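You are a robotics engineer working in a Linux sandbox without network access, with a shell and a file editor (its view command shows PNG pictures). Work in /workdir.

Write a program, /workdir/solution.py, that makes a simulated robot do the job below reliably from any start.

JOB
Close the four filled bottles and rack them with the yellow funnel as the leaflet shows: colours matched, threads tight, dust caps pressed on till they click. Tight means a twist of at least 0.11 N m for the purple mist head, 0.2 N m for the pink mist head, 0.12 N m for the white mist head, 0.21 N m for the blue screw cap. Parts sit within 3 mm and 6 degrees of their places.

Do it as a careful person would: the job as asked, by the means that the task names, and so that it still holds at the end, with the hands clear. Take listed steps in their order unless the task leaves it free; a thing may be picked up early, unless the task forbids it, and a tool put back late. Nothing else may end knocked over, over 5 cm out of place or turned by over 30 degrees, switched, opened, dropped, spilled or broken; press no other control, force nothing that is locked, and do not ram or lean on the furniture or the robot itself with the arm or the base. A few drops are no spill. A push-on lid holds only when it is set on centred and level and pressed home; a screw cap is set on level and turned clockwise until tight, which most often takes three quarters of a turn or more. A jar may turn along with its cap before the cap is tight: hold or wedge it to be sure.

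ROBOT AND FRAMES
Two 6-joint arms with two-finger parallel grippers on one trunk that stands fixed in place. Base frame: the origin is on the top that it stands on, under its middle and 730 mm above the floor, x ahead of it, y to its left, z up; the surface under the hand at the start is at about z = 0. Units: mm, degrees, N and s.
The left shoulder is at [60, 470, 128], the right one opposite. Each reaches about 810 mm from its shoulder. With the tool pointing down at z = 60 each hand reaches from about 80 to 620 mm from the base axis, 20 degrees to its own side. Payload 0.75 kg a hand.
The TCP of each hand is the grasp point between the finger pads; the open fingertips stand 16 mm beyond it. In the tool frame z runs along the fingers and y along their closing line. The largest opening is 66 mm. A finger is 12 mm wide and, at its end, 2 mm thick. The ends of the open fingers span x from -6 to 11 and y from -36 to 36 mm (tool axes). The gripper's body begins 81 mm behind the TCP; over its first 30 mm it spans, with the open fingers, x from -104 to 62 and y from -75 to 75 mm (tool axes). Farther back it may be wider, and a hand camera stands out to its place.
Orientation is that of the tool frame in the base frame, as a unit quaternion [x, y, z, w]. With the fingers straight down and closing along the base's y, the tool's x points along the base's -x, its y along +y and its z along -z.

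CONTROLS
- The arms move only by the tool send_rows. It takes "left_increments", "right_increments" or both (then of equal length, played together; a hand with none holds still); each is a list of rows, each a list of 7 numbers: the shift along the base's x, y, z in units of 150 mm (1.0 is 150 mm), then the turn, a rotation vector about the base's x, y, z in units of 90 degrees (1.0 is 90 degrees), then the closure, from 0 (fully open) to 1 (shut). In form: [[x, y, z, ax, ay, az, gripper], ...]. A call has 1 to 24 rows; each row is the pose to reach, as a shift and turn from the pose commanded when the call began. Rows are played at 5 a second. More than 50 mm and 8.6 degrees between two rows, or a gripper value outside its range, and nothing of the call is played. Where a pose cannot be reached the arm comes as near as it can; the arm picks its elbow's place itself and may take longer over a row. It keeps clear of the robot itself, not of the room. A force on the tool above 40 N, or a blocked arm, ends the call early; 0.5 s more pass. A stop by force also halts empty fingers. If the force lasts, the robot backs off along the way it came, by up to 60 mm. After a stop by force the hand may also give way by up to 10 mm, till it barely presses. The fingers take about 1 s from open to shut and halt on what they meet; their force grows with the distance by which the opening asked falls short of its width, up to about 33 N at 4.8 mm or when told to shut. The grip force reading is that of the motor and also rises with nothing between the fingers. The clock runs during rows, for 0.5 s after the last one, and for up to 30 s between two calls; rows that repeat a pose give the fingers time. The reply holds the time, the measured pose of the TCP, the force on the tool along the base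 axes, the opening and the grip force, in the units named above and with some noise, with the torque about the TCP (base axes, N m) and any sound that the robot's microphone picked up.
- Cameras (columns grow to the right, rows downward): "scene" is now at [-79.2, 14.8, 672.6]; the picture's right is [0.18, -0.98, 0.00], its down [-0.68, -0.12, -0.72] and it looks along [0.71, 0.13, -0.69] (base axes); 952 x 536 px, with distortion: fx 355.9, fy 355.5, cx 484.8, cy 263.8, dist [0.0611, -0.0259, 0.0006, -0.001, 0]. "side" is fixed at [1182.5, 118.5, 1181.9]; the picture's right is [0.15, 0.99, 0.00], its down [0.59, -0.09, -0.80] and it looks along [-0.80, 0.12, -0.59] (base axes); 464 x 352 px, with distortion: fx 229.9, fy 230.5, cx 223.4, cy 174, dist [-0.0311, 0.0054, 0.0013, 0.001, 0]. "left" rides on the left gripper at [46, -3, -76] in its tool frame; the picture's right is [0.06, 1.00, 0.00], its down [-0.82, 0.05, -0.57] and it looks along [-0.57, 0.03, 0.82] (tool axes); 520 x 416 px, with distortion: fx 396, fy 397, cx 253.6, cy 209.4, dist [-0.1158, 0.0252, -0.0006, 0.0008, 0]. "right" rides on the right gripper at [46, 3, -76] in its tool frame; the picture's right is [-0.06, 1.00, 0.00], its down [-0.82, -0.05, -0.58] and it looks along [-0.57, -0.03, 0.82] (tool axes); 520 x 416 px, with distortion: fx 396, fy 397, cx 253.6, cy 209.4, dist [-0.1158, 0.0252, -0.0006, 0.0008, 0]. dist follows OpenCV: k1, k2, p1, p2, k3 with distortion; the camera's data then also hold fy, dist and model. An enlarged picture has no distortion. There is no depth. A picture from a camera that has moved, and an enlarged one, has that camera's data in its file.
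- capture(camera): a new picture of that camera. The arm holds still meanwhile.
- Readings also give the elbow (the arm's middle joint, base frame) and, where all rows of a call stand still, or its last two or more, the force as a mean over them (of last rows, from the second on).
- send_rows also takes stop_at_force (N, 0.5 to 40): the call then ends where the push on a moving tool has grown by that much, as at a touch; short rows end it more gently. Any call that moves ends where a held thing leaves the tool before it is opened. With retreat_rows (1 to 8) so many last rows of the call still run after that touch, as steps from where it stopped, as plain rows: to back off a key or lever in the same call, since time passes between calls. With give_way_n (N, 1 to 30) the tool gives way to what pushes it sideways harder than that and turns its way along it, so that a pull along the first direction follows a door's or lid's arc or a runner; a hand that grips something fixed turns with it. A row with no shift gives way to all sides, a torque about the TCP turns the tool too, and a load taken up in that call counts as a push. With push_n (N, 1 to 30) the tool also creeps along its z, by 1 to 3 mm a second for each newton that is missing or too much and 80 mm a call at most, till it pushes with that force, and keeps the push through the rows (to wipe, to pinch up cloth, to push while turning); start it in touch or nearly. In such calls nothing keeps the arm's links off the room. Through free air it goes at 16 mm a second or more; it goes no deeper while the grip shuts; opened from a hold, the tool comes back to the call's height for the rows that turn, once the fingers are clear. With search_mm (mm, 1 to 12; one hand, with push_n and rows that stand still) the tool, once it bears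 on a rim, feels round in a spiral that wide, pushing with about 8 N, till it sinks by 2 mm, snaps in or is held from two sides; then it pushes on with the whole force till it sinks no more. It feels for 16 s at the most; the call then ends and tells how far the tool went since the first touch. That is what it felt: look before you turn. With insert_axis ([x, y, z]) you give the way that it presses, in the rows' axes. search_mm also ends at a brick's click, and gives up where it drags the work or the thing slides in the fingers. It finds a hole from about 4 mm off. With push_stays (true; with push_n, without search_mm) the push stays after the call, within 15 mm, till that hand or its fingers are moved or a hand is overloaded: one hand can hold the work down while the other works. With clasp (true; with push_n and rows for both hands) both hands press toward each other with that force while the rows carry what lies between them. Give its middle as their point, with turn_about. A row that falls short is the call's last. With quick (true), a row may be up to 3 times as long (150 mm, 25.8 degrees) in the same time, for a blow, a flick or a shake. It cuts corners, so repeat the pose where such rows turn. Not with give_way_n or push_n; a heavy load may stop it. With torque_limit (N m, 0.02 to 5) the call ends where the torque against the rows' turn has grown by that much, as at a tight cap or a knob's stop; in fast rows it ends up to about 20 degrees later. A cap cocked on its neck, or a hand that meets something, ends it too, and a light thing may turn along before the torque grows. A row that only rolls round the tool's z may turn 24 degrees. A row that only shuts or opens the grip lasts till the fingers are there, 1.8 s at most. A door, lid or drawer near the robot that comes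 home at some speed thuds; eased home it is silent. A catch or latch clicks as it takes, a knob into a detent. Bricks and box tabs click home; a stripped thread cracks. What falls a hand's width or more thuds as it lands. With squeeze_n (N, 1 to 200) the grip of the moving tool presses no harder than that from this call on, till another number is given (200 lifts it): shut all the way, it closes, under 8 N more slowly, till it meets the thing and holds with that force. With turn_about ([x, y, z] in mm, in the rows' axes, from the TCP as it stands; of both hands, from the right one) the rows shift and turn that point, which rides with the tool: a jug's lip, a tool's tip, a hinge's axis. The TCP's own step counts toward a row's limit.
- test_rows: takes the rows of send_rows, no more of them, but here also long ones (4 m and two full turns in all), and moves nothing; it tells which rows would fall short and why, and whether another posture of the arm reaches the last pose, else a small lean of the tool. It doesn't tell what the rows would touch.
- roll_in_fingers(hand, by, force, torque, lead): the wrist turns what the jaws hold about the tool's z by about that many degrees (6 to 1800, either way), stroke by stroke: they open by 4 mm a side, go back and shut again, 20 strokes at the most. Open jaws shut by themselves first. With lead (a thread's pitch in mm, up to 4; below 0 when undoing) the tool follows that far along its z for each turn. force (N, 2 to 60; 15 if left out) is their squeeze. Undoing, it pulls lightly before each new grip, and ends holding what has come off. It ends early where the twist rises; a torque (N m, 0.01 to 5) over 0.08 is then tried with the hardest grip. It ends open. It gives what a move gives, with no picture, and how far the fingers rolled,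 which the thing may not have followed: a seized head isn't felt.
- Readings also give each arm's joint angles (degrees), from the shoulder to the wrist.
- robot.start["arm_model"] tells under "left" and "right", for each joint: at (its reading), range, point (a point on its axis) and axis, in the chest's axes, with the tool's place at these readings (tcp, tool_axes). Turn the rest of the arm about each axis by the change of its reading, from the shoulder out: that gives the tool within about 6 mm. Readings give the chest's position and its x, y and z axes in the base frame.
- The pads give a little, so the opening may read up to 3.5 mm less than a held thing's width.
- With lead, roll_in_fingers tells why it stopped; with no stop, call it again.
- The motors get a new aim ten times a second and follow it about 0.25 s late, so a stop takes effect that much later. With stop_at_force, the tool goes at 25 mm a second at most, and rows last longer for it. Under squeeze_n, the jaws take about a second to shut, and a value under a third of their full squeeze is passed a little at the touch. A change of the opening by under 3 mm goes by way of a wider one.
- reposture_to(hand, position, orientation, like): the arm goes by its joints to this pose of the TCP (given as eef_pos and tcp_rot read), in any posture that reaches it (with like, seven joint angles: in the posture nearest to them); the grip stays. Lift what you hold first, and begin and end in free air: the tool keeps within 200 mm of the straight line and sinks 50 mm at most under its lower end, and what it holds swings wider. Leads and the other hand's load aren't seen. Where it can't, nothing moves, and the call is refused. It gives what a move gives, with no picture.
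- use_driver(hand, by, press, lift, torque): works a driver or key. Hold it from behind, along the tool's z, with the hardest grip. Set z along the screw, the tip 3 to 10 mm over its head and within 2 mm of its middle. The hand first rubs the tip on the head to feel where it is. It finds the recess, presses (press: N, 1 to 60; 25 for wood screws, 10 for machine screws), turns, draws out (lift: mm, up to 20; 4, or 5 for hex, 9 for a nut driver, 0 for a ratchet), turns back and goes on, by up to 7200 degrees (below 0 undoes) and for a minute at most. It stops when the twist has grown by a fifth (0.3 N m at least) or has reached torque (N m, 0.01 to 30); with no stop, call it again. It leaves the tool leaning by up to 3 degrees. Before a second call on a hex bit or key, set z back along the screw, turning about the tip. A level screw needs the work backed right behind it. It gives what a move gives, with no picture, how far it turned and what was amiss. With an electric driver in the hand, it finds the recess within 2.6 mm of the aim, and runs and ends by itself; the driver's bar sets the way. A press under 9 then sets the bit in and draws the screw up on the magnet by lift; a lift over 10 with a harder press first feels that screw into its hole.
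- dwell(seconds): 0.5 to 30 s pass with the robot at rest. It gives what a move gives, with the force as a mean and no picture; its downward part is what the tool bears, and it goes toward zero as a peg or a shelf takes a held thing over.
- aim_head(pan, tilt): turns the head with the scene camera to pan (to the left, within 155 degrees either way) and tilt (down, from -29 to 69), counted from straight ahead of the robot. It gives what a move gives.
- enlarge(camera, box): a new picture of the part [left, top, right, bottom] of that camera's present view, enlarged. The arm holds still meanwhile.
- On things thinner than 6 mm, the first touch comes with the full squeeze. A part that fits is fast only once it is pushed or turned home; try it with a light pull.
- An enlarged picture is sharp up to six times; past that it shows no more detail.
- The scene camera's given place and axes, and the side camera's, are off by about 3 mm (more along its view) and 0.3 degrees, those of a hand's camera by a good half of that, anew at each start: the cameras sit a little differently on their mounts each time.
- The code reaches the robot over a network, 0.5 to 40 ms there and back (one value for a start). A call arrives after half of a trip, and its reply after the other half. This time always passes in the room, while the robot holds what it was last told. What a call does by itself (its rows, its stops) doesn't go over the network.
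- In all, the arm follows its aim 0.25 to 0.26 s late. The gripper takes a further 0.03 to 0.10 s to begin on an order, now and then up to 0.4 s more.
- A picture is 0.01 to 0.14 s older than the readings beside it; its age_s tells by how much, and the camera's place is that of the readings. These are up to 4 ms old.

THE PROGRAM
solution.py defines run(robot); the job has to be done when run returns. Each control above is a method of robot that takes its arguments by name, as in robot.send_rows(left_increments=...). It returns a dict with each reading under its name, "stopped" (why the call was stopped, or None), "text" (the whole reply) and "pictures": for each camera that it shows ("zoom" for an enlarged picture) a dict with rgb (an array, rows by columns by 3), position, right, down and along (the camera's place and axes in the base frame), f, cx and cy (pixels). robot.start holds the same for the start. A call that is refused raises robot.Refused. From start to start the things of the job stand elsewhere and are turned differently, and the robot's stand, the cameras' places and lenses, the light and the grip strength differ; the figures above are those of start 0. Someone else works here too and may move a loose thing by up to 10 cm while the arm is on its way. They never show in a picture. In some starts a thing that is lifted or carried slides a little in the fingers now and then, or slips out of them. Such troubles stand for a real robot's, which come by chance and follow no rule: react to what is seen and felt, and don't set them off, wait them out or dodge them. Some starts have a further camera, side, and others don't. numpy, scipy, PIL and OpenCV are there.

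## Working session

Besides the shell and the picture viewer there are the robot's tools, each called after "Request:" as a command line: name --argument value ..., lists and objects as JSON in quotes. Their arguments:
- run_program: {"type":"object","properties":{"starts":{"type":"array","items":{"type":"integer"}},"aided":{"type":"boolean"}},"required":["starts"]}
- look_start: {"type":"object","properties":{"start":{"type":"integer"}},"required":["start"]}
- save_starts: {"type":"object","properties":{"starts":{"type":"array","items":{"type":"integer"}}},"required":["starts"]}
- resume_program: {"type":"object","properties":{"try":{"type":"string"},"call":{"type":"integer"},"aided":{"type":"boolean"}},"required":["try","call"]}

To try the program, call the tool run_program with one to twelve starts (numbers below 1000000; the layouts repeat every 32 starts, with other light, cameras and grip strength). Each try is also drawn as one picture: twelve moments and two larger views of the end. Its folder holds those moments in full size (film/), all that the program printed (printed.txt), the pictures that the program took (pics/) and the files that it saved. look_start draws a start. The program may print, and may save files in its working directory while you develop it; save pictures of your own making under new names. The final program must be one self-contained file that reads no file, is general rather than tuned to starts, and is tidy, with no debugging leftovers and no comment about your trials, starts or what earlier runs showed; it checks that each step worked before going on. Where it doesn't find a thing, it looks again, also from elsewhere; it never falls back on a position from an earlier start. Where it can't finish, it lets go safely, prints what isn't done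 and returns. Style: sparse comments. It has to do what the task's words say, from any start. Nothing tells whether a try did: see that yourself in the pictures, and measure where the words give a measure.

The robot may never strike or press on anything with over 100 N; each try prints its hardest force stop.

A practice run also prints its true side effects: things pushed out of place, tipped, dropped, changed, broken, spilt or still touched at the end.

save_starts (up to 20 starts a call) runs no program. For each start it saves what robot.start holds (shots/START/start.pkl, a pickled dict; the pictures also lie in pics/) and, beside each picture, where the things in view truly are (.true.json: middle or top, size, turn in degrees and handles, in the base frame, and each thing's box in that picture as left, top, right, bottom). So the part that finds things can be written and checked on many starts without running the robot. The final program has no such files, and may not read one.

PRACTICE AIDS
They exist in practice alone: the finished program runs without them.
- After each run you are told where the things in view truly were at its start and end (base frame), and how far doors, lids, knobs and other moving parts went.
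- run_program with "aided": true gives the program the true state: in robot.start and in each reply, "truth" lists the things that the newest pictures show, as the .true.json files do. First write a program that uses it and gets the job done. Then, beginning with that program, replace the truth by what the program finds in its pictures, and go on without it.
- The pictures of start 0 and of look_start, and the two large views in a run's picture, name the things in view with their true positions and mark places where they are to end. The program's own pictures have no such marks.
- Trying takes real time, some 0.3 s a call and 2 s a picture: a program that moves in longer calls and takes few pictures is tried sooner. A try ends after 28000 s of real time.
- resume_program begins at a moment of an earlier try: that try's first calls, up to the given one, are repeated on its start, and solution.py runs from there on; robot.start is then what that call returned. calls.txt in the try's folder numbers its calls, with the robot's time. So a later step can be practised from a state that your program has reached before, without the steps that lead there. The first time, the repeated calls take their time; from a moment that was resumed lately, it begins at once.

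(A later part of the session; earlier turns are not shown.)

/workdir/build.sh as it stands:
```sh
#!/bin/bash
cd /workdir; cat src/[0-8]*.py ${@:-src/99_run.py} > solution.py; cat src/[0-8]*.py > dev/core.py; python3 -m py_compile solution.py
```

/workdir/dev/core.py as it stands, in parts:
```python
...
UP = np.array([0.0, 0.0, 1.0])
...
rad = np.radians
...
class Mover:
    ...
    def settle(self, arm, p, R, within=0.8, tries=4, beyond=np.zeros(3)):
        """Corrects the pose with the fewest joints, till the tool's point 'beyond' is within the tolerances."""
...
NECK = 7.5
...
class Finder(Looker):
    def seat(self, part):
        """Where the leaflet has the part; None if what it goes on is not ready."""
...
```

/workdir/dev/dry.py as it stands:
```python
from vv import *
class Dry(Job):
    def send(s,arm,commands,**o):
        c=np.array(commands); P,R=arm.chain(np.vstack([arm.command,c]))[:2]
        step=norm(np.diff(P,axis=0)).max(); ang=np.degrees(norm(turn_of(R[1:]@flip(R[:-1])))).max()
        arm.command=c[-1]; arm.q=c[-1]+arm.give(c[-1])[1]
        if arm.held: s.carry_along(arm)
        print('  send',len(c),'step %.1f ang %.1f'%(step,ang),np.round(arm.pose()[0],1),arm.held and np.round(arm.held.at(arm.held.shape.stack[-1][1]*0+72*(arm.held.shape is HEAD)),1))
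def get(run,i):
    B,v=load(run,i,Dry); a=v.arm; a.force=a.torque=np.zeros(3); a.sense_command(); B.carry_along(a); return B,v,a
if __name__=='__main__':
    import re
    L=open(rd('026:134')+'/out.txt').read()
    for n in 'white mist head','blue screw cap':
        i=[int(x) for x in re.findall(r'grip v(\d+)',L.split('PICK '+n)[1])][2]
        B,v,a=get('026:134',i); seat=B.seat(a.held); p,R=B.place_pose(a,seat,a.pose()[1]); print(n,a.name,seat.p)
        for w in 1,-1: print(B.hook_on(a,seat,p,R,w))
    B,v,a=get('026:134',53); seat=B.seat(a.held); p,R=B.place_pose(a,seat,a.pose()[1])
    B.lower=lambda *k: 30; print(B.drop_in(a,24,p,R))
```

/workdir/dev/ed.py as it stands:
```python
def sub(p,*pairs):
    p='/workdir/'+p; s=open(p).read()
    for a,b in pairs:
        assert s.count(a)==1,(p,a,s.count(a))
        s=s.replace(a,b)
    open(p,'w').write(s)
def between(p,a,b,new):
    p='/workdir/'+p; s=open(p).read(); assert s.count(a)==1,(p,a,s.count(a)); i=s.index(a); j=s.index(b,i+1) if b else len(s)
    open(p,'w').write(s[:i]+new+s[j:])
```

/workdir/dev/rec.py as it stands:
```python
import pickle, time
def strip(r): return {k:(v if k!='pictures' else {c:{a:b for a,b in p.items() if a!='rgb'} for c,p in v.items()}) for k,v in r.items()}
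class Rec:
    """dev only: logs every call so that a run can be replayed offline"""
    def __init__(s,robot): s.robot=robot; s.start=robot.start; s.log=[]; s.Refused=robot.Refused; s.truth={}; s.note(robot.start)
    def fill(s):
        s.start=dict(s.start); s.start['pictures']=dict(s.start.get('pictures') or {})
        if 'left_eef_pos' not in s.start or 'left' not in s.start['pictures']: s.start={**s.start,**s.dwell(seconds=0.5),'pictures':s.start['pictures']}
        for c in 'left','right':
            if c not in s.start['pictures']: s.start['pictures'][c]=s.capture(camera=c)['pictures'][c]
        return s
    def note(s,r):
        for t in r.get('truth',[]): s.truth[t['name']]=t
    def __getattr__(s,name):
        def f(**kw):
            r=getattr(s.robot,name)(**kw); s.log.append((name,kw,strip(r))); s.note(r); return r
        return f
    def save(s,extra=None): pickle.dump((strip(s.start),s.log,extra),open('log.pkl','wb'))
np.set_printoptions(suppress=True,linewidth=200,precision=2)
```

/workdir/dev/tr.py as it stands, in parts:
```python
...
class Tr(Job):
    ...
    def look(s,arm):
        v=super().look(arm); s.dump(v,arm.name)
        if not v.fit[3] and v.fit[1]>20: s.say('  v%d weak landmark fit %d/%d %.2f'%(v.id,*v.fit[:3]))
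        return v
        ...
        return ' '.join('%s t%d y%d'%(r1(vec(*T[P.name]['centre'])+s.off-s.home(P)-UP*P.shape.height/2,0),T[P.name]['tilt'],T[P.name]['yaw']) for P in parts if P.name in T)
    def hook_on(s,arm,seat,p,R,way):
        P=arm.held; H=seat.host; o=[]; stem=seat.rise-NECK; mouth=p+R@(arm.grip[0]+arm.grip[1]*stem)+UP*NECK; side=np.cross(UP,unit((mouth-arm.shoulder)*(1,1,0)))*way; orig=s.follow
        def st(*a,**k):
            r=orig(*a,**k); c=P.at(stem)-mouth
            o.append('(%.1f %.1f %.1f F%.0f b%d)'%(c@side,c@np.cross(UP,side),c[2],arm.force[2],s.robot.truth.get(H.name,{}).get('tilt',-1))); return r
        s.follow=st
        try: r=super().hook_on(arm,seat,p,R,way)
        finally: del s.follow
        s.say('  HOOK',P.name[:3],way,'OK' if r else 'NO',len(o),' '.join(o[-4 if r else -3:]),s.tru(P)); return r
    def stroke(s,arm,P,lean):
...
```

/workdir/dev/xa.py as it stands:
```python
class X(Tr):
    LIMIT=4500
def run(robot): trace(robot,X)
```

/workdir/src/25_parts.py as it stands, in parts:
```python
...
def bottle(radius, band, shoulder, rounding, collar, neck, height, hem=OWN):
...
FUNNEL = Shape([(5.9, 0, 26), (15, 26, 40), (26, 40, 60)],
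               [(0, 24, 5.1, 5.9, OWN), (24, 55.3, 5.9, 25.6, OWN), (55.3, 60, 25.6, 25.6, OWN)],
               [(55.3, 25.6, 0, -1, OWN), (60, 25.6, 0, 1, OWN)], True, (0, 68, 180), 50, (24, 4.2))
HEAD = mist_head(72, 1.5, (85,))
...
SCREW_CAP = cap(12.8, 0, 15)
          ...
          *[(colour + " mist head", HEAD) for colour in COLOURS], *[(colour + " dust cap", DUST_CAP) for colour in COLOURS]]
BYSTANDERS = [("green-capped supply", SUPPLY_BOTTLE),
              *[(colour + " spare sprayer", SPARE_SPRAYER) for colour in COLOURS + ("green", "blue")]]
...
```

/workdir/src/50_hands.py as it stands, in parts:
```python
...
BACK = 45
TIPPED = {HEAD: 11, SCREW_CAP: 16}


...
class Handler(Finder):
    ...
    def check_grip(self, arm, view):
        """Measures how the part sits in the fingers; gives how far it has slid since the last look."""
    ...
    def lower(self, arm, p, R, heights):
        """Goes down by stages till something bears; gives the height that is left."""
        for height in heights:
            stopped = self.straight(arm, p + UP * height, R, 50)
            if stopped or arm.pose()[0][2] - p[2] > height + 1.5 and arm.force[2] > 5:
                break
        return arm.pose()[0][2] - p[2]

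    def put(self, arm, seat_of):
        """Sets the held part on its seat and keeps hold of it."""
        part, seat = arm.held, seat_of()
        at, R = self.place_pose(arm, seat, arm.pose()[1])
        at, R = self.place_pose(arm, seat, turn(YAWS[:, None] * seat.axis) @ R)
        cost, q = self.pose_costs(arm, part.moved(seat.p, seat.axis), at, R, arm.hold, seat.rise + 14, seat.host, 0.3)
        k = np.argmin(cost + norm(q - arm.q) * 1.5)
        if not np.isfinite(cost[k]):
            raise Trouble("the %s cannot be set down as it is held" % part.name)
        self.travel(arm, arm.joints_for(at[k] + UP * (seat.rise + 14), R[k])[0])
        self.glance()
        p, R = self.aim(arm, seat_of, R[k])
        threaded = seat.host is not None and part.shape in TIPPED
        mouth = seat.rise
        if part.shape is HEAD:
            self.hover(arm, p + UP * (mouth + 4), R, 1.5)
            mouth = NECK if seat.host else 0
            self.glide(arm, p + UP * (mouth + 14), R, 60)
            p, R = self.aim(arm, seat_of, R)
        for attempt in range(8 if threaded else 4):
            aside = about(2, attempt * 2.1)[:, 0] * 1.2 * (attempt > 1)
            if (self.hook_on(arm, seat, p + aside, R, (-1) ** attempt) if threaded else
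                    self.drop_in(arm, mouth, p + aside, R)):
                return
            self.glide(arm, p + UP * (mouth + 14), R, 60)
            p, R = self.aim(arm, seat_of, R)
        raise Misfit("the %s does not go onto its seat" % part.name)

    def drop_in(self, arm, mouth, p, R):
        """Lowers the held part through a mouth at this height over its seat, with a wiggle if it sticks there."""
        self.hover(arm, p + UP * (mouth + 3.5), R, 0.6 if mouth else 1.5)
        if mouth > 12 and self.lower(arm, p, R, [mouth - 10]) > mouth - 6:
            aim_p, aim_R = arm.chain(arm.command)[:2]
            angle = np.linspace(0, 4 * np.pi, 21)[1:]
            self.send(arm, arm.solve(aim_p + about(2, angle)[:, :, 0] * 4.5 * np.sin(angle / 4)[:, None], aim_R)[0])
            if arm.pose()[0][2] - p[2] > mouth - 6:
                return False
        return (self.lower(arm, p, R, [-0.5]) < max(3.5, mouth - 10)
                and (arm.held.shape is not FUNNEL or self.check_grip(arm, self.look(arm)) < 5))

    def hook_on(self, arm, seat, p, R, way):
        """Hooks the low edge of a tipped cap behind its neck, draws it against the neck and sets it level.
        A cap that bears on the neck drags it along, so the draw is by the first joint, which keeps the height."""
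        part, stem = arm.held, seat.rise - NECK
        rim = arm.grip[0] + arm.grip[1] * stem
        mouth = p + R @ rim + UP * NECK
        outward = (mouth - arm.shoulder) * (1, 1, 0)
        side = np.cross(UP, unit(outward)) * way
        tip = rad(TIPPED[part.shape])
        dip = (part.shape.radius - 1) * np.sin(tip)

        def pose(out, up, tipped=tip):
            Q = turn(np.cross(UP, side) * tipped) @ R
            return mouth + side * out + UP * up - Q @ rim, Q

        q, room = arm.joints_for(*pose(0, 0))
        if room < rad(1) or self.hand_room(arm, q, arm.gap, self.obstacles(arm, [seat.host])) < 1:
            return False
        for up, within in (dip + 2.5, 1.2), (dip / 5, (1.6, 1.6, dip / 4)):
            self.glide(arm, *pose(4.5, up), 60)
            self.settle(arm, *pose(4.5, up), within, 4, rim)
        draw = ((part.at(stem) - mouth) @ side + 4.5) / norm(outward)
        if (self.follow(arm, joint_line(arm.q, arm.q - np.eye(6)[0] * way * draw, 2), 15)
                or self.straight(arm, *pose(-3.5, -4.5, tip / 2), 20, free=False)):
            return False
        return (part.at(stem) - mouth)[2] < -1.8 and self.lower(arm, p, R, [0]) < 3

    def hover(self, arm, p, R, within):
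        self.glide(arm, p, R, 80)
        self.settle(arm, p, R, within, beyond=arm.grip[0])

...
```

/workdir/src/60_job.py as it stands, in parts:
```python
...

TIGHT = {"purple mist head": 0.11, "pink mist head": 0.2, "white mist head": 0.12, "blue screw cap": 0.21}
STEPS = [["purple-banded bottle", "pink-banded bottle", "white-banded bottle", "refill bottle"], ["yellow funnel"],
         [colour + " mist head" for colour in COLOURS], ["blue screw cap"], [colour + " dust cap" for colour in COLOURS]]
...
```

```bash
cd /workdir && for d in runs/027_*; do echo == $d; grep HOOK $d/out.txt | sed 's/^[0-9|]* *HOOK//' | cut -c1-150; done
```

```text
== runs/027_start111
 pur 1 OK 10 (3.5 -1.1 -0.1 F-0 b0) (0.7 -1.2 -0.0 F-1 b0) (-5.4 -0.7 -2.9 F0 b4) (-3.3 -0.8 -7.3 F5 b2) [3 -1 5] t2 y-58
 pin 1 NO 8 (6.0 0.4 0.3 F2 b1) (-0.3 0.5 0.1 F3 b1) (-5.5 -0.6 0.5 F2 b3) [6 -2 11] t5 y-61
 pin -1 NO 4 (3.9 -0.4 0.2 F-0 b0) (0.8 0.4 0.1 F2 b1) (-4.4 2.6 0.9 F9 b5) [-4 5 12] t5 y-60
 pin 1 NO 7 (4.1 -0.8 0.1 F-1 b0) (0.5 -0.8 -0.1 F2 b0) (-5.6 1.0 -1.3 F0 b4) [6 -5 10] t5 y-60
 pin -1 NO 6 (4.3 -0.4 -0.0 F0 b1) (0.0 -0.8 -0.2 F-1 b1) (-4.4 0.1 0.7 F3 b5) [-5 3 12] t6 y-60
 pin 1 NO 7 (4.1 -0.1 0.6 F-0 b1) (-0.7 -0.0 0.3 F2 b2) (-3.9 -0.6 0.7 F6 b4) [5 -0 12] t5 y-61
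 pin -1 NO 7 (4.2 -0.4 0.3 F-1 b1) (-0.5 0.5 0.4 F5 b2) (-2.8 0.4 0.5 F6 b4) [-3 1 12] t4 y-60
 pin 1 OK 8 (4.1 1.1 0.2 F1 b0) (-0.7 1.0 0.1 F-0 b1) (-4.7 -0.7 -4.0 F0 b4) (-4.1 0.0 -6.2 F-0 b4) [4 -0 5] t4 y-60
 whi 1 NO 6 (5.4 -0.2 0.7 F3 b0) (-1.6 -0.6 1.0 F6 b4) (-3.0 -1.5 1.6 F8 b5) [5 -1 12] t6 y-81
 whi -1 NO 4 (3.8 -0.4 0.1 F-1 b0) (-2.8 0.3 0.8 F2 b5) (-2.9 2.2 0.8 F9 b4) [-2 5 12] t5 y-80
 whi 1 NO 8 (4.2 -0.0 0.4 F6 b0) (-1.8 -0.3 1.3 F6 b4) (-2.1 -0.7 1.1 F9 b4) [3 -1 12] t5 y-80
 whi -1 NO 5 (4.3 -0.2 0.2 F4 b0) (-2.3 0.1 1.1 F1 b4) (-3.5 0.9 1.1 F4 b4) [-3 5 13] t6 y-79
 whi 1 OK 8 (4.8 0.4 0.8 F-1 b1) (-2.4 0.6 0.9 F0 b3) (-4.9 -1.6 -2.2 F2 b3) (-2.1 -1.6 -6.2 F7 b1) [1 2 4] t1 y-79
 blu 1 NO 5 (3.9 -0.5 0.9 F-0 b0) (-4.0 -1.1 1.4 F1 b2) (-3.5 -0.1 0.9 F4 b2) [-2 4 14] t8 y-98
 blu -1 OK 9 (4.6 -0.0 1.0 F0 b0) (-1.8 0.9 2.2 F0 b3) (-5.4 -0.2 -4.9 F-2 b4) (-2.7 0.4 -8.0 F-3 b2) [4 5 5] t2 y-98
== runs/027_start129
== runs/027_start135
 pur 1 OK 6 (4.6 1.2 0.6 F-4 b0) (-0.8 0.8 0.5 F-4 b0) (-5.8 -1.1 -2.8 F1 b4) (-3.2 -0.1 -6.2 F-2 b2) [3 -2 6] t1 y-59
 pin 1 OK 6 (3.7 0.1 0.4 F-2 b0) (-0.5 0.5 0.4 F-3 b1) (-6.0 0.1 -4.3 F-2 b4) (-2.8 -0.7 -7.1 F2 b1) [3 -0 4] t1 y-61
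 whi 1 OK 7 (4.0 0.3 0.7 F-0 b0) (-2.9 0.9 0.6 F1 b1) (-3.3 -0.3 -5.2 F-1 b1) (-1.9 -0.6 -7.3 F6 b1) [1 -0 5] t1 y-83
 blu 1 OK 7 (4.5 0.8 0.1 F1 b0) (-3.8 0.2 0.3 F-2 b1) (-2.4 0.5 -2.8 F-3 b1) (-0.4 -0.1 -5.3 F0 b0) [0 -0 7] t1 y-111
== runs/027_start136
 pur 1 OK 8 (3.8 0.7 0.2 F-2 b0) (0.1 0.5 0.2 F-1 b0) (-5.5 -0.4 -3.4 F-2 b4) (-2.4 -0.8 -7.4 F0 b1) [1 -1 5] t1 y-59
 pin 1 OK 5 (4.1 0.9 0.1 F-1 b0) (0.1 0.9 0.2 F1 b1) (-4.0 -0.1 -4.8 F-1 b2) (-3.5 0.4 -6.8 F-3 b2) [2 -1 5] t2 y-60
 whi 1 OK 9 (4.6 -0.3 -0.4 F0 b0) (-1.9 -0.7 -0.4 F-2 b1) (-5.3 -1.7 -3.8 F-0 b4) (-1.0 -1.5 -6.5 F-2 b1) [2 0 6] t1 y-80
 blu 1 OK 7 (4.2 -0.2 1.0 F-0 b0) (-3.8 -0.1 1.2 F1 b4) (-4.1 0.8 -4.2 F0 b2) (-4.2 1.1 -7.4 F0 b2) [3 -3 4] t2 y159
== runs/027_start137
 pur 1 OK 7 (4.8 0.1 0.4 F-0 b0) (0.6 0.2 0.3 F-4 b0) (-4.9 -1.2 -3.8 F-1 b4) (-1.4 -0.4 -7.5 F-2 b1) [1 0 5] t1 y-55
 pin 1 OK 9 (3.9 -1.0 0.1 F-2 b0) (-1.5 -1.1 0.4 F-2 b1) (-5.1 -0.4 -4.5 F1 b4) (-3.2 0.6 -6.6 F-1 b2) [2 -0 5] t2 y-60
 whi 1 OK 5 (4.4 -0.6 0.5 F-1 b0) (-3.6 -0.8 0.9 F-1 b1) (-3.3 -0.4 -4.7 F-0 b1) (-1.2 -0.6 -6.9 F-0 b0) [1 -0 5] t0 y-80
 blu 1 OK 9 (4.2 0.4 1.1 F-1 b0) (-4.4 0.1 1.5 F-2 b2) (-5.1 0.4 -5.0 F1 b2) (-4.0 -1.3 -7.9 F2 b1) [-3 -3 4] t1 y89
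== runs/027_start138
 pur 1 NO 6 (5.3 0.7 0.5 F-1 b0) (0.3 0.9 0.5 F-1 b0) (-5.4 -0.9 -1.1 F-1 b4) [6 -1 12] t5 y-59
 pur -1 OK 7 (5.2 -0.9 0.4 F-2 b0) (0.9 -0.9 0.6 F-2 b0) (-5.0 0.9 -3.7 F0 b3) (-2.9 1.1 -6.5 F-0 b2) [-2 2 7] t1 y-58
 pin 1 OK 8 (5.2 0.9 0.2 F-1 b0) (0.2 0.8 0.1 F-2 b1) (-5.2 0.2 -4.9 F-2 b4) (-3.3 0.4 -7.1 F3 b2) [1 -1 5] t2 y-60
 whi 1 NO 5 (4.4 0.5 0.0 F-0 b0) (-2.7 0.3 0.5 F4 b4) (-3.9 -1.5 0.8 F7 b5) [5 -1 13] t6 y-80
 whi -1 OK 8 (4.5 -0.1 0.2 F-2 b0) (-3.0 0.1 0.1 F-1 b1) (-4.0 0.6 -4.2 F-0 b3) (-2.2 0.9 -7.2 F3 b2) [-1 1 6] t2 y-80
 blu 1 OK 6 (4.8 -0.6 1.3 F-4 b0) (-5.1 -0.3 1.0 F-4 b2) (-3.0 -0.4 -5.8 F-0 b1) (-1.0 -1.5 -5.0 F1 b0) [1 1 8] t1 y-90
== runs/027_start151
 pur 1 NO 8 (4.5 0.2 -0.6 F0 b0) (0.2 0.6 -0.2 F1 b2) (-5.7 -0.6 -1.2 F-0 b4) [7 -2 11] t5 y-60
 pur -1 OK 9 (5.7 -0.4 0.8 F0 b1) (0.7 -0.4 0.5 F-0 b0) (-5.6 0.5 -3.4 F-3 b4) (-3.9 0.4 -7.2 F2 b3) [-3 1 5] t3 y-58
 pin 1 OK 7 (3.1 0.5 0.3 F-1 b0) (-2.6 0.2 0.6 F-2 b1) (-4.9 -1.7 -2.3 F1 b3) (-2.0 -1.4 -7.0 F1 b1) [1 0 5] t1 y-60
 whi 1 NO 4 (4.2 -0.6 0.1 F0 b0) (-2.6 -0.5 0.6 F1 b4) (-3.7 -2.0 0.8 F8 b5) [6 -1 13] t5 y-81
 whi -1 NO 4 (5.3 0.9 0.5 F2 b1) (-2.2 1.0 0.7 F3 b4) (-3.9 1.1 0.9 F5 b5) [-4 4 13] t5 y-81
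 whi 1 OK 7 (5.8 -0.3 0.5 F0 b1) (-3.4 -0.3 0.5 F-2 b2) (-4.6 -0.7 -3.5 F-3 b3) (-2.2 -0.4 -6.5 F2 b2) [1 -1 6] t2 y-81
 blu 1 OK 7 (4.8 0.3 -0.0 F-3 b0) (-4.7 0.7 1.4 F-3 b2) (-4.0 0.4 -2.6 F-2 b2) (0.0 0.5 -5.8 F-2 b0) [-0 -0 6] t0 y-40
== runs/027_start155
 pur 1 OK 6 (5.5 0.7 0.4 F-1 b1) (-0.7 0.6 0.6 F-2 b1) (-6.3 0.1 -3.0 F1 b4) (-3.8 0.4 -7.1 F1 b2) [2 -2 5] t2 y-59
 pin 1 OK 5 (4.4 -1.1 0.4 F-2 b0) (-0.4 -0.8 0.2 F-1 b1) (-6.3 -0.2 -4.0 F-1 b4) (-3.8 0.5 -7.8 F0 b2) [2 -2 5] t2 y-60
 whi 1 NO 4 (5.0 0.1 0.5 F1 b0) (-2.5 -0.3 0.9 F2 b4) (-3.1 -0.6 1.3 F7 b4) [4 -1 13] t6 y-80
 whi -1 OK 6 (4.6 -0.0 0.3 F-2 b0) (-2.3 -0.1 0.3 F-3 b1) (-3.2 0.9 -3.7 F-1 b2) (-0.8 0.6 -6.4 F1 b1) [-1 1 5] t1 y-80
 blu 1 OK 5 (4.1 -0.3 1.1 F-4 b0) (-4.3 -0.7 1.3 F-4 b2) (-3.7 -0.5 -5.3 F-3 b1) (-1.3 0.2 -9.5 F-5 b0) [2 0 3] t0 y-134
== runs/027_start76
== runs/027_start95
 pur 1 OK 7 (4.7 0.1 0.7 F2 b0) (-0.2 0.2 0.5 F0 b0) (-6.2 -0.8 -2.7 F0 b4) (-3.5 -0.5 -7.2 F4 b2) [3 -0 5] t2 y-58
 pin 1 OK 5 (4.8 -0.6 0.3 F-3 b0) (-0.5 -0.1 -0.1 F-3 b0) (-5.5 -0.0 -4.3 F1 b3) (-3.2 0.7 -7.1 F-2 b2) [2 -1 5] t2 y-61
 whi 1 NO 4 (3.4 -0.8 0.4 F1 b0) (-2.1 -0.7 0.5 F1 b3) (-4.1 -1.1 0.5 F7 b4) [6 -1 13] t5 y-80
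 whi -1 OK 8 (4.2 -0.2 0.2 F-1 b1) (-1.9 -0.3 -0.2 F-1 b1) (-3.2 1.1 -4.8 F1 b2) (-2.7 1.3 -6.6 F1 b2) [-0 2 6] t2 y-79
 blu 1 OK 10 (5.1 0.4 1.1 F-2 b0) (-4.6 0.5 0.8 F-1 b2) (-1.7 1.4 -5.3 F1 b1) (-2.6 2.6 -8.5 F-2 b1) [1 -4 3] t1 y34
```

```bash
cd /workdir && cat > /tmp/ed1.py <<'EOF'
from ed import *
f='src/50_hands.py'
sub(f,('TIPPED = {HEAD: 11, SCREW_CAP: 16}\n',''),
 ('threaded = seat.host is not None and part.shape in TIPPED','threaded = seat.host is not None and part.name in TIGHT'),
 ('for attempt in range(8 if threaded else 4):','for attempt in range(9):'),
 ('self.hook_on(arm, seat, p + aside, R, (-1) ** attempt) if threaded else\n                    self.drop_in(arm, mouth, p + aside, R)):',
  'self.hook_on(arm, seat, p + aside, R, attempt) if threaded else self.drop_in(arm, mouth, p + aside, R)):'),
 ('if (self.hook_on(arm, seat, p + aside, R, attempt) if threaded else self.drop_in(arm, mouth, p + aside, R)):',
  'if self.hook_on(arm, seat, p + aside, R, attempt) if threaded else self.drop_in(arm, mouth, p + aside, R):'),
 ('def hook_on(self, arm, seat, p, R, way):','def hook_on(self, arm, seat, p, R, attempt):'),
 ('''        A cap that bears on the neck drags it along, so the draw is by the first joint, which keeps the height."""
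        part, stem = arm.held, seat.rise - NECK
''','''        A cap that bears on the neck drags it along, so the draw is by the first joint, which keeps the height.
        The cap is tipped no farther than a dip tube has room in the bottle."""
        part, stem, way = arm.held, seat.rise - NECK, (-1) ** attempt
'''),
 ('tip = rad(TIPPED[part.shape])','tip = min(np.arcsin((seat.host.shape.radius - 2.3) / 72), rad(16))'),
 ('(dip / 5, (1.6, 1.6, dip / 4))','(dip * (0.3, 0.6, 0.45, 0.1)[attempt % 4], (1.6, 1.6, dip / 4))'),
 ('[2] < -1.8 and','[2] < -0.7 and'))
between(f,'    def drop_in(','    def hook_on(','''    def drop_in(self, arm, mouth, p, R):
        """Lowers the held part through a mouth at this height over its seat; tells whether it went in."""
        funnel, gap = arm.held.shape is FUNNEL, arm.gap
        probe = 7.5 if funnel else 10
        self.hover(arm, p + UP * (mouth + 3.5), R, (0.6, 0.6, 1.5) if mouth else 1.5)
        if mouth > 12 and self.lower(arm, p, R, [mouth - probe]) > mouth - 0.6 * probe:
            return False
        return (self.lower(arm, p, R, [-0.5]) < max(3.5, mouth - 10)
                and (not funnel or abs(arm.gap - gap) < 2 and self.check_grip(arm, self.look(arm)) < 5))

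''')
sub(f,('self.settle(arm, p, R, within, beyond=arm.grip[0])','self.settle(arm, p, R, within, 5, arm.grip[0])'))
sub('src/60_job.py',('TIGHT = {"purple mist head": 0.11, "pink mist head": 0.2, "white mist head": 0.12, "blue screw cap": 0.21}\n',''))
sub('src/25_parts.py',('BYSTANDERS = [','TIGHT = {"purple mist head": 0.11, "pink mist head": 0.2, "white mist head": 0.12, "blue screw cap": 0.21}\nBYSTANDERS = ['))
sub('dev/tr.py',("def hook_on(s,arm,seat,p,R,way):\n        P=arm.held;","def hook_on(s,arm,seat,p,R,att):\n        way=(-1)**att; P=arm.held;"),("super().hook_on(arm,seat,p,R,way)","super().hook_on(arm,seat,p,R,att)"),("P.name[:3],way,","P.name[:3],att,"))
EOF
cat dev/ed.py; ./py /tmp/ed1.py; ./build.sh; sed -n '/def put/,/def hover/p' src/50_hands.py; sed -i 's/for w in 1,-1/for w in 0,1/' dev/dry.py; ./py dev/dry.py | tail -30
```

```text
def sub(p,*pairs):
    p='/workdir/'+p; s=open(p).read()
    for a,b in pairs:
        assert s.count(a)==1,(p,a,s.count(a))
        s=s.replace(a,b)
    open(p,'w').write(s)
def between(p,a,b,new):
    p='/workdir/'+p; s=open(p).read(); assert s.count(a)==1,(p,a,s.count(a)); i=s.index(a); j=s.index(b,i+1) if b else len(s)
    open(p,'w').write(s[:i]+new+s[j:])
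    def put(self, arm, seat_of):
        """Sets the held part on its seat and keeps hold of it."""
        part, seat = arm.held, seat_of()
        at, R = self.place_pose(arm, seat, arm.pose()[1])
        at, R = self.place_pose(arm, seat, turn(YAWS[:, None] * seat.axis) @ R)
        cost, q = self.pose_costs(arm, part.moved(seat.p, seat.axis), at, R, arm.hold, seat.rise + 14, seat.host, 0.3)
        k = np.argmin(cost + norm(q - arm.q) * 1.5)
        if not np.isfinite(cost[k]):
            raise Trouble("the %s cannot be set down as it is held" % part.name)
        self.travel(arm, arm.joints_for(at[k] + UP * (seat.rise + 14), R[k])[0])
        self.glance()
        p, R = self.aim(arm, seat_of, R[k])
        threaded = seat.host is not None and part.name in TIGHT
        mouth = seat.rise
        if part.shape is HEAD:
            self.hover(arm, p + UP * (mouth + 4), R, 1.5)
            mouth = NECK if seat.host else 0
            self.glide(arm, p + UP * (mouth + 14), R, 60)
            p, R = self.aim(arm, seat_of, R)
        for attempt in range(9):
            aside = about(2, attempt * 2.1)[:, 0] * 1.2 * (attempt > 1)
            if self.hook_on(arm, seat, p + aside, R, attempt) if threaded else self.drop_in(arm, mouth, p + aside, R):
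                return
            self.glide(arm, p + UP * (mouth + 14), R, 60)
            p, R = self.aim(arm, seat_of, R)
        raise Misfit("the %s does not go onto its seat" % part.name)

    def drop_in(self, arm, mouth, p, R):
        """Lowers the held part through a mouth at this height over its seat; tells whether it went in."""
        funnel, gap = arm.held.shape is FUNNEL, arm.gap
        probe = 7.5 if funnel else 10
        self.hover(arm, p + UP * (mouth + 3.5), R, (0.6, 0.6, 1.5) if mouth else 1.5)
        if mouth > 12 and self.lower(arm, p, R, [mouth - probe]) > mouth - 0.6 * probe:
            return False
        return (self.lower(arm, p, R, [-0.5]) < max(3.5, mouth - 10)
                and (not funnel or abs(arm.gap - gap) < 2 and self.check_grip(arm, self.look(arm)) < 5))

    def hook_on(self, arm, seat, p, R, attempt):
        """Hooks the low edge of a tipped cap behind its neck, draws it against the neck and sets it level.
        A cap that bears on the neck drags it along, so the draw is by the first joint, which keeps the height.
        The cap is tipped no farther than a dip tube has room in the bottle."""
        part, stem, way = arm.held, seat.rise - NECK, (-1) ** attempt
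        rim = arm.grip[0] + arm.grip[1] * stem
        mouth = p + R @ rim + UP * NECK
        outward = (mouth - arm.shoulder) * (1, 1, 0)
        side = np.cross(UP, unit(outward)) * way
        tip = min(np.arcsin((seat.host.shape.radius - 2.3) / 72), rad(16))
        dip = (part.shape.radius - 1) * np.sin(tip)

        def pose(out, up, tipped=tip):
            Q = turn(np.cross(UP, side) * tipped) @ R
            return mouth + side * out + UP * up - Q @ rim, Q

        q, room = arm.joints_for(*pose(0, 0))
        if room < rad(1) or self.hand_room(arm, q, arm.gap, self.obstacles(arm, [seat.host])) < 1:
            return False
        for up, within in (dip + 2.5, 1.2), (dip * (0.3, 0.6, 0.45, 0.1)[attempt % 4], (1.6, 1.6, dip / 4)):
            self.glide(arm, *pose(4.5, up), 60)
            self.settle(arm, *pose(4.5, up), within, 4, rim)
        draw = ((part.at(stem) - mouth) @ side + 4.5) / norm(outward)
        if (self.follow(arm, joint_line(arm.q, arm.q - np.eye(6)[0] * way * draw, 2), 15)
                or self.straight(arm, *pose(-3.5, -4.5, tip / 2), 20, free=False)):
            return False
        return (part.at(stem) - mouth)[2] < -0.7 and self.lower(arm, p, R, [0]) < 3

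    def hover(self, arm, p, R, within):
white mist head right [ 211.17 -272.1    22.46]
  send 7 step 5.9 ang 3.6 [ 203.4 -266.1  124.6] [ 207.6 -269.4  106.7]
  send 3 step 9.7 ang 1.0 [ 203.4 -266.1  120.5] [ 207.6 -269.4  102.6]
  send 7 step 2.5 ang 0.6 [ 210.9 -271.6  120.5] [ 214.9 -275.1  102.6]
  send 6 step 2.1 ang 2.5 [ 211.5 -272.2  115.8] [ 213.9 -274.2   97.5]
  send 4 step 8.5 ang 4.0 [ 210.4 -271.4  113.1] [ 211.2 -272.1   94.5]
True
  send 7 step 5.0 ang 3.7 [ 217.5 -276.8  125. ] [ 214.7 -274.8  106.7]
  send 3 step 9.0 ang 1.0 [ 217.5 -276.8  121.6] [ 214.7 -274.8  103.3]
  send 7 step 2.5 ang 0.6 [ 210.2 -271.   121.7] [ 207.4 -269.2  103.3]
  send 6 step 2.1 ang 2.5 [ 209.4 -270.6  116.1] [ 208.4 -270.    97.5]
  send 4 step 7.9 ang 3.9 [ 210.4 -271.4  113.1] [ 211.2 -272.1   94.5]
True
blue screw cap right [211.99 -68.64 140.51]
  send 8 step 10.3 ang 3.6 [202.7 -64.9 171.8] [207.8 -67.1 153.8]
  send 4 step 10.5 ang 1.3 [202.7 -64.9 167.1] [207.8 -67.1 149.1]
  send 7 step 2.6 ang 0.3 [211.2 -68.1 167.1] [216.3 -70.4 149.1]
  send 7 step 6.4 ang 2.4 [212.6 -68.6 162.2] [215.3 -69.9 143.6]
  send 6 step 6.5 ang 2.8 [211.7 -68.3 159.4] [212.  -68.7 140.6]
True
  send 7 step 6.4 ang 4.1 [220.8 -71.8 172. ] [216.2 -70.3 153.8]
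  send 4 step 10.5 ang 1.3 [220.8 -71.8 168.2] [216.2 -70.3 150. ]
  send 7 step 2.6 ang 0.3 [212.3 -68.4 168.3] [207.7 -67.  150.1]
  send 7 step 6.4 ang 2.4 [210.9 -68.  162.3] [208.7 -67.4 143.6]
  send 6 step 6.5 ang 2.8 [211.7 -68.3 159.4] [212.  -68.7 140.6]
True
  send 4 step 14.1 ang 1.4 [214.7 -66.3 120. ] [212.3 -69.3  35.6]
False
```

```bash
cd /workdir && cat > /tmp/ed1.py <<'EOF'
from ed import *
f='src/50_hands.py'
sub(f,('funnel, gap = arm.held.shape is FUNNEL, arm.gap','funnel = arm.held.shape is FUNNEL'),
 ('abs(arm.gap - gap) < 2 and self.check_grip','arm.gap > arm.hold.width - 4.5 and self.check_grip'))
EOF
./py /tmp/ed1.py; ./build.sh dev/rec.py dev/tr.py dev/xa.py
```

```text
(no output)
```

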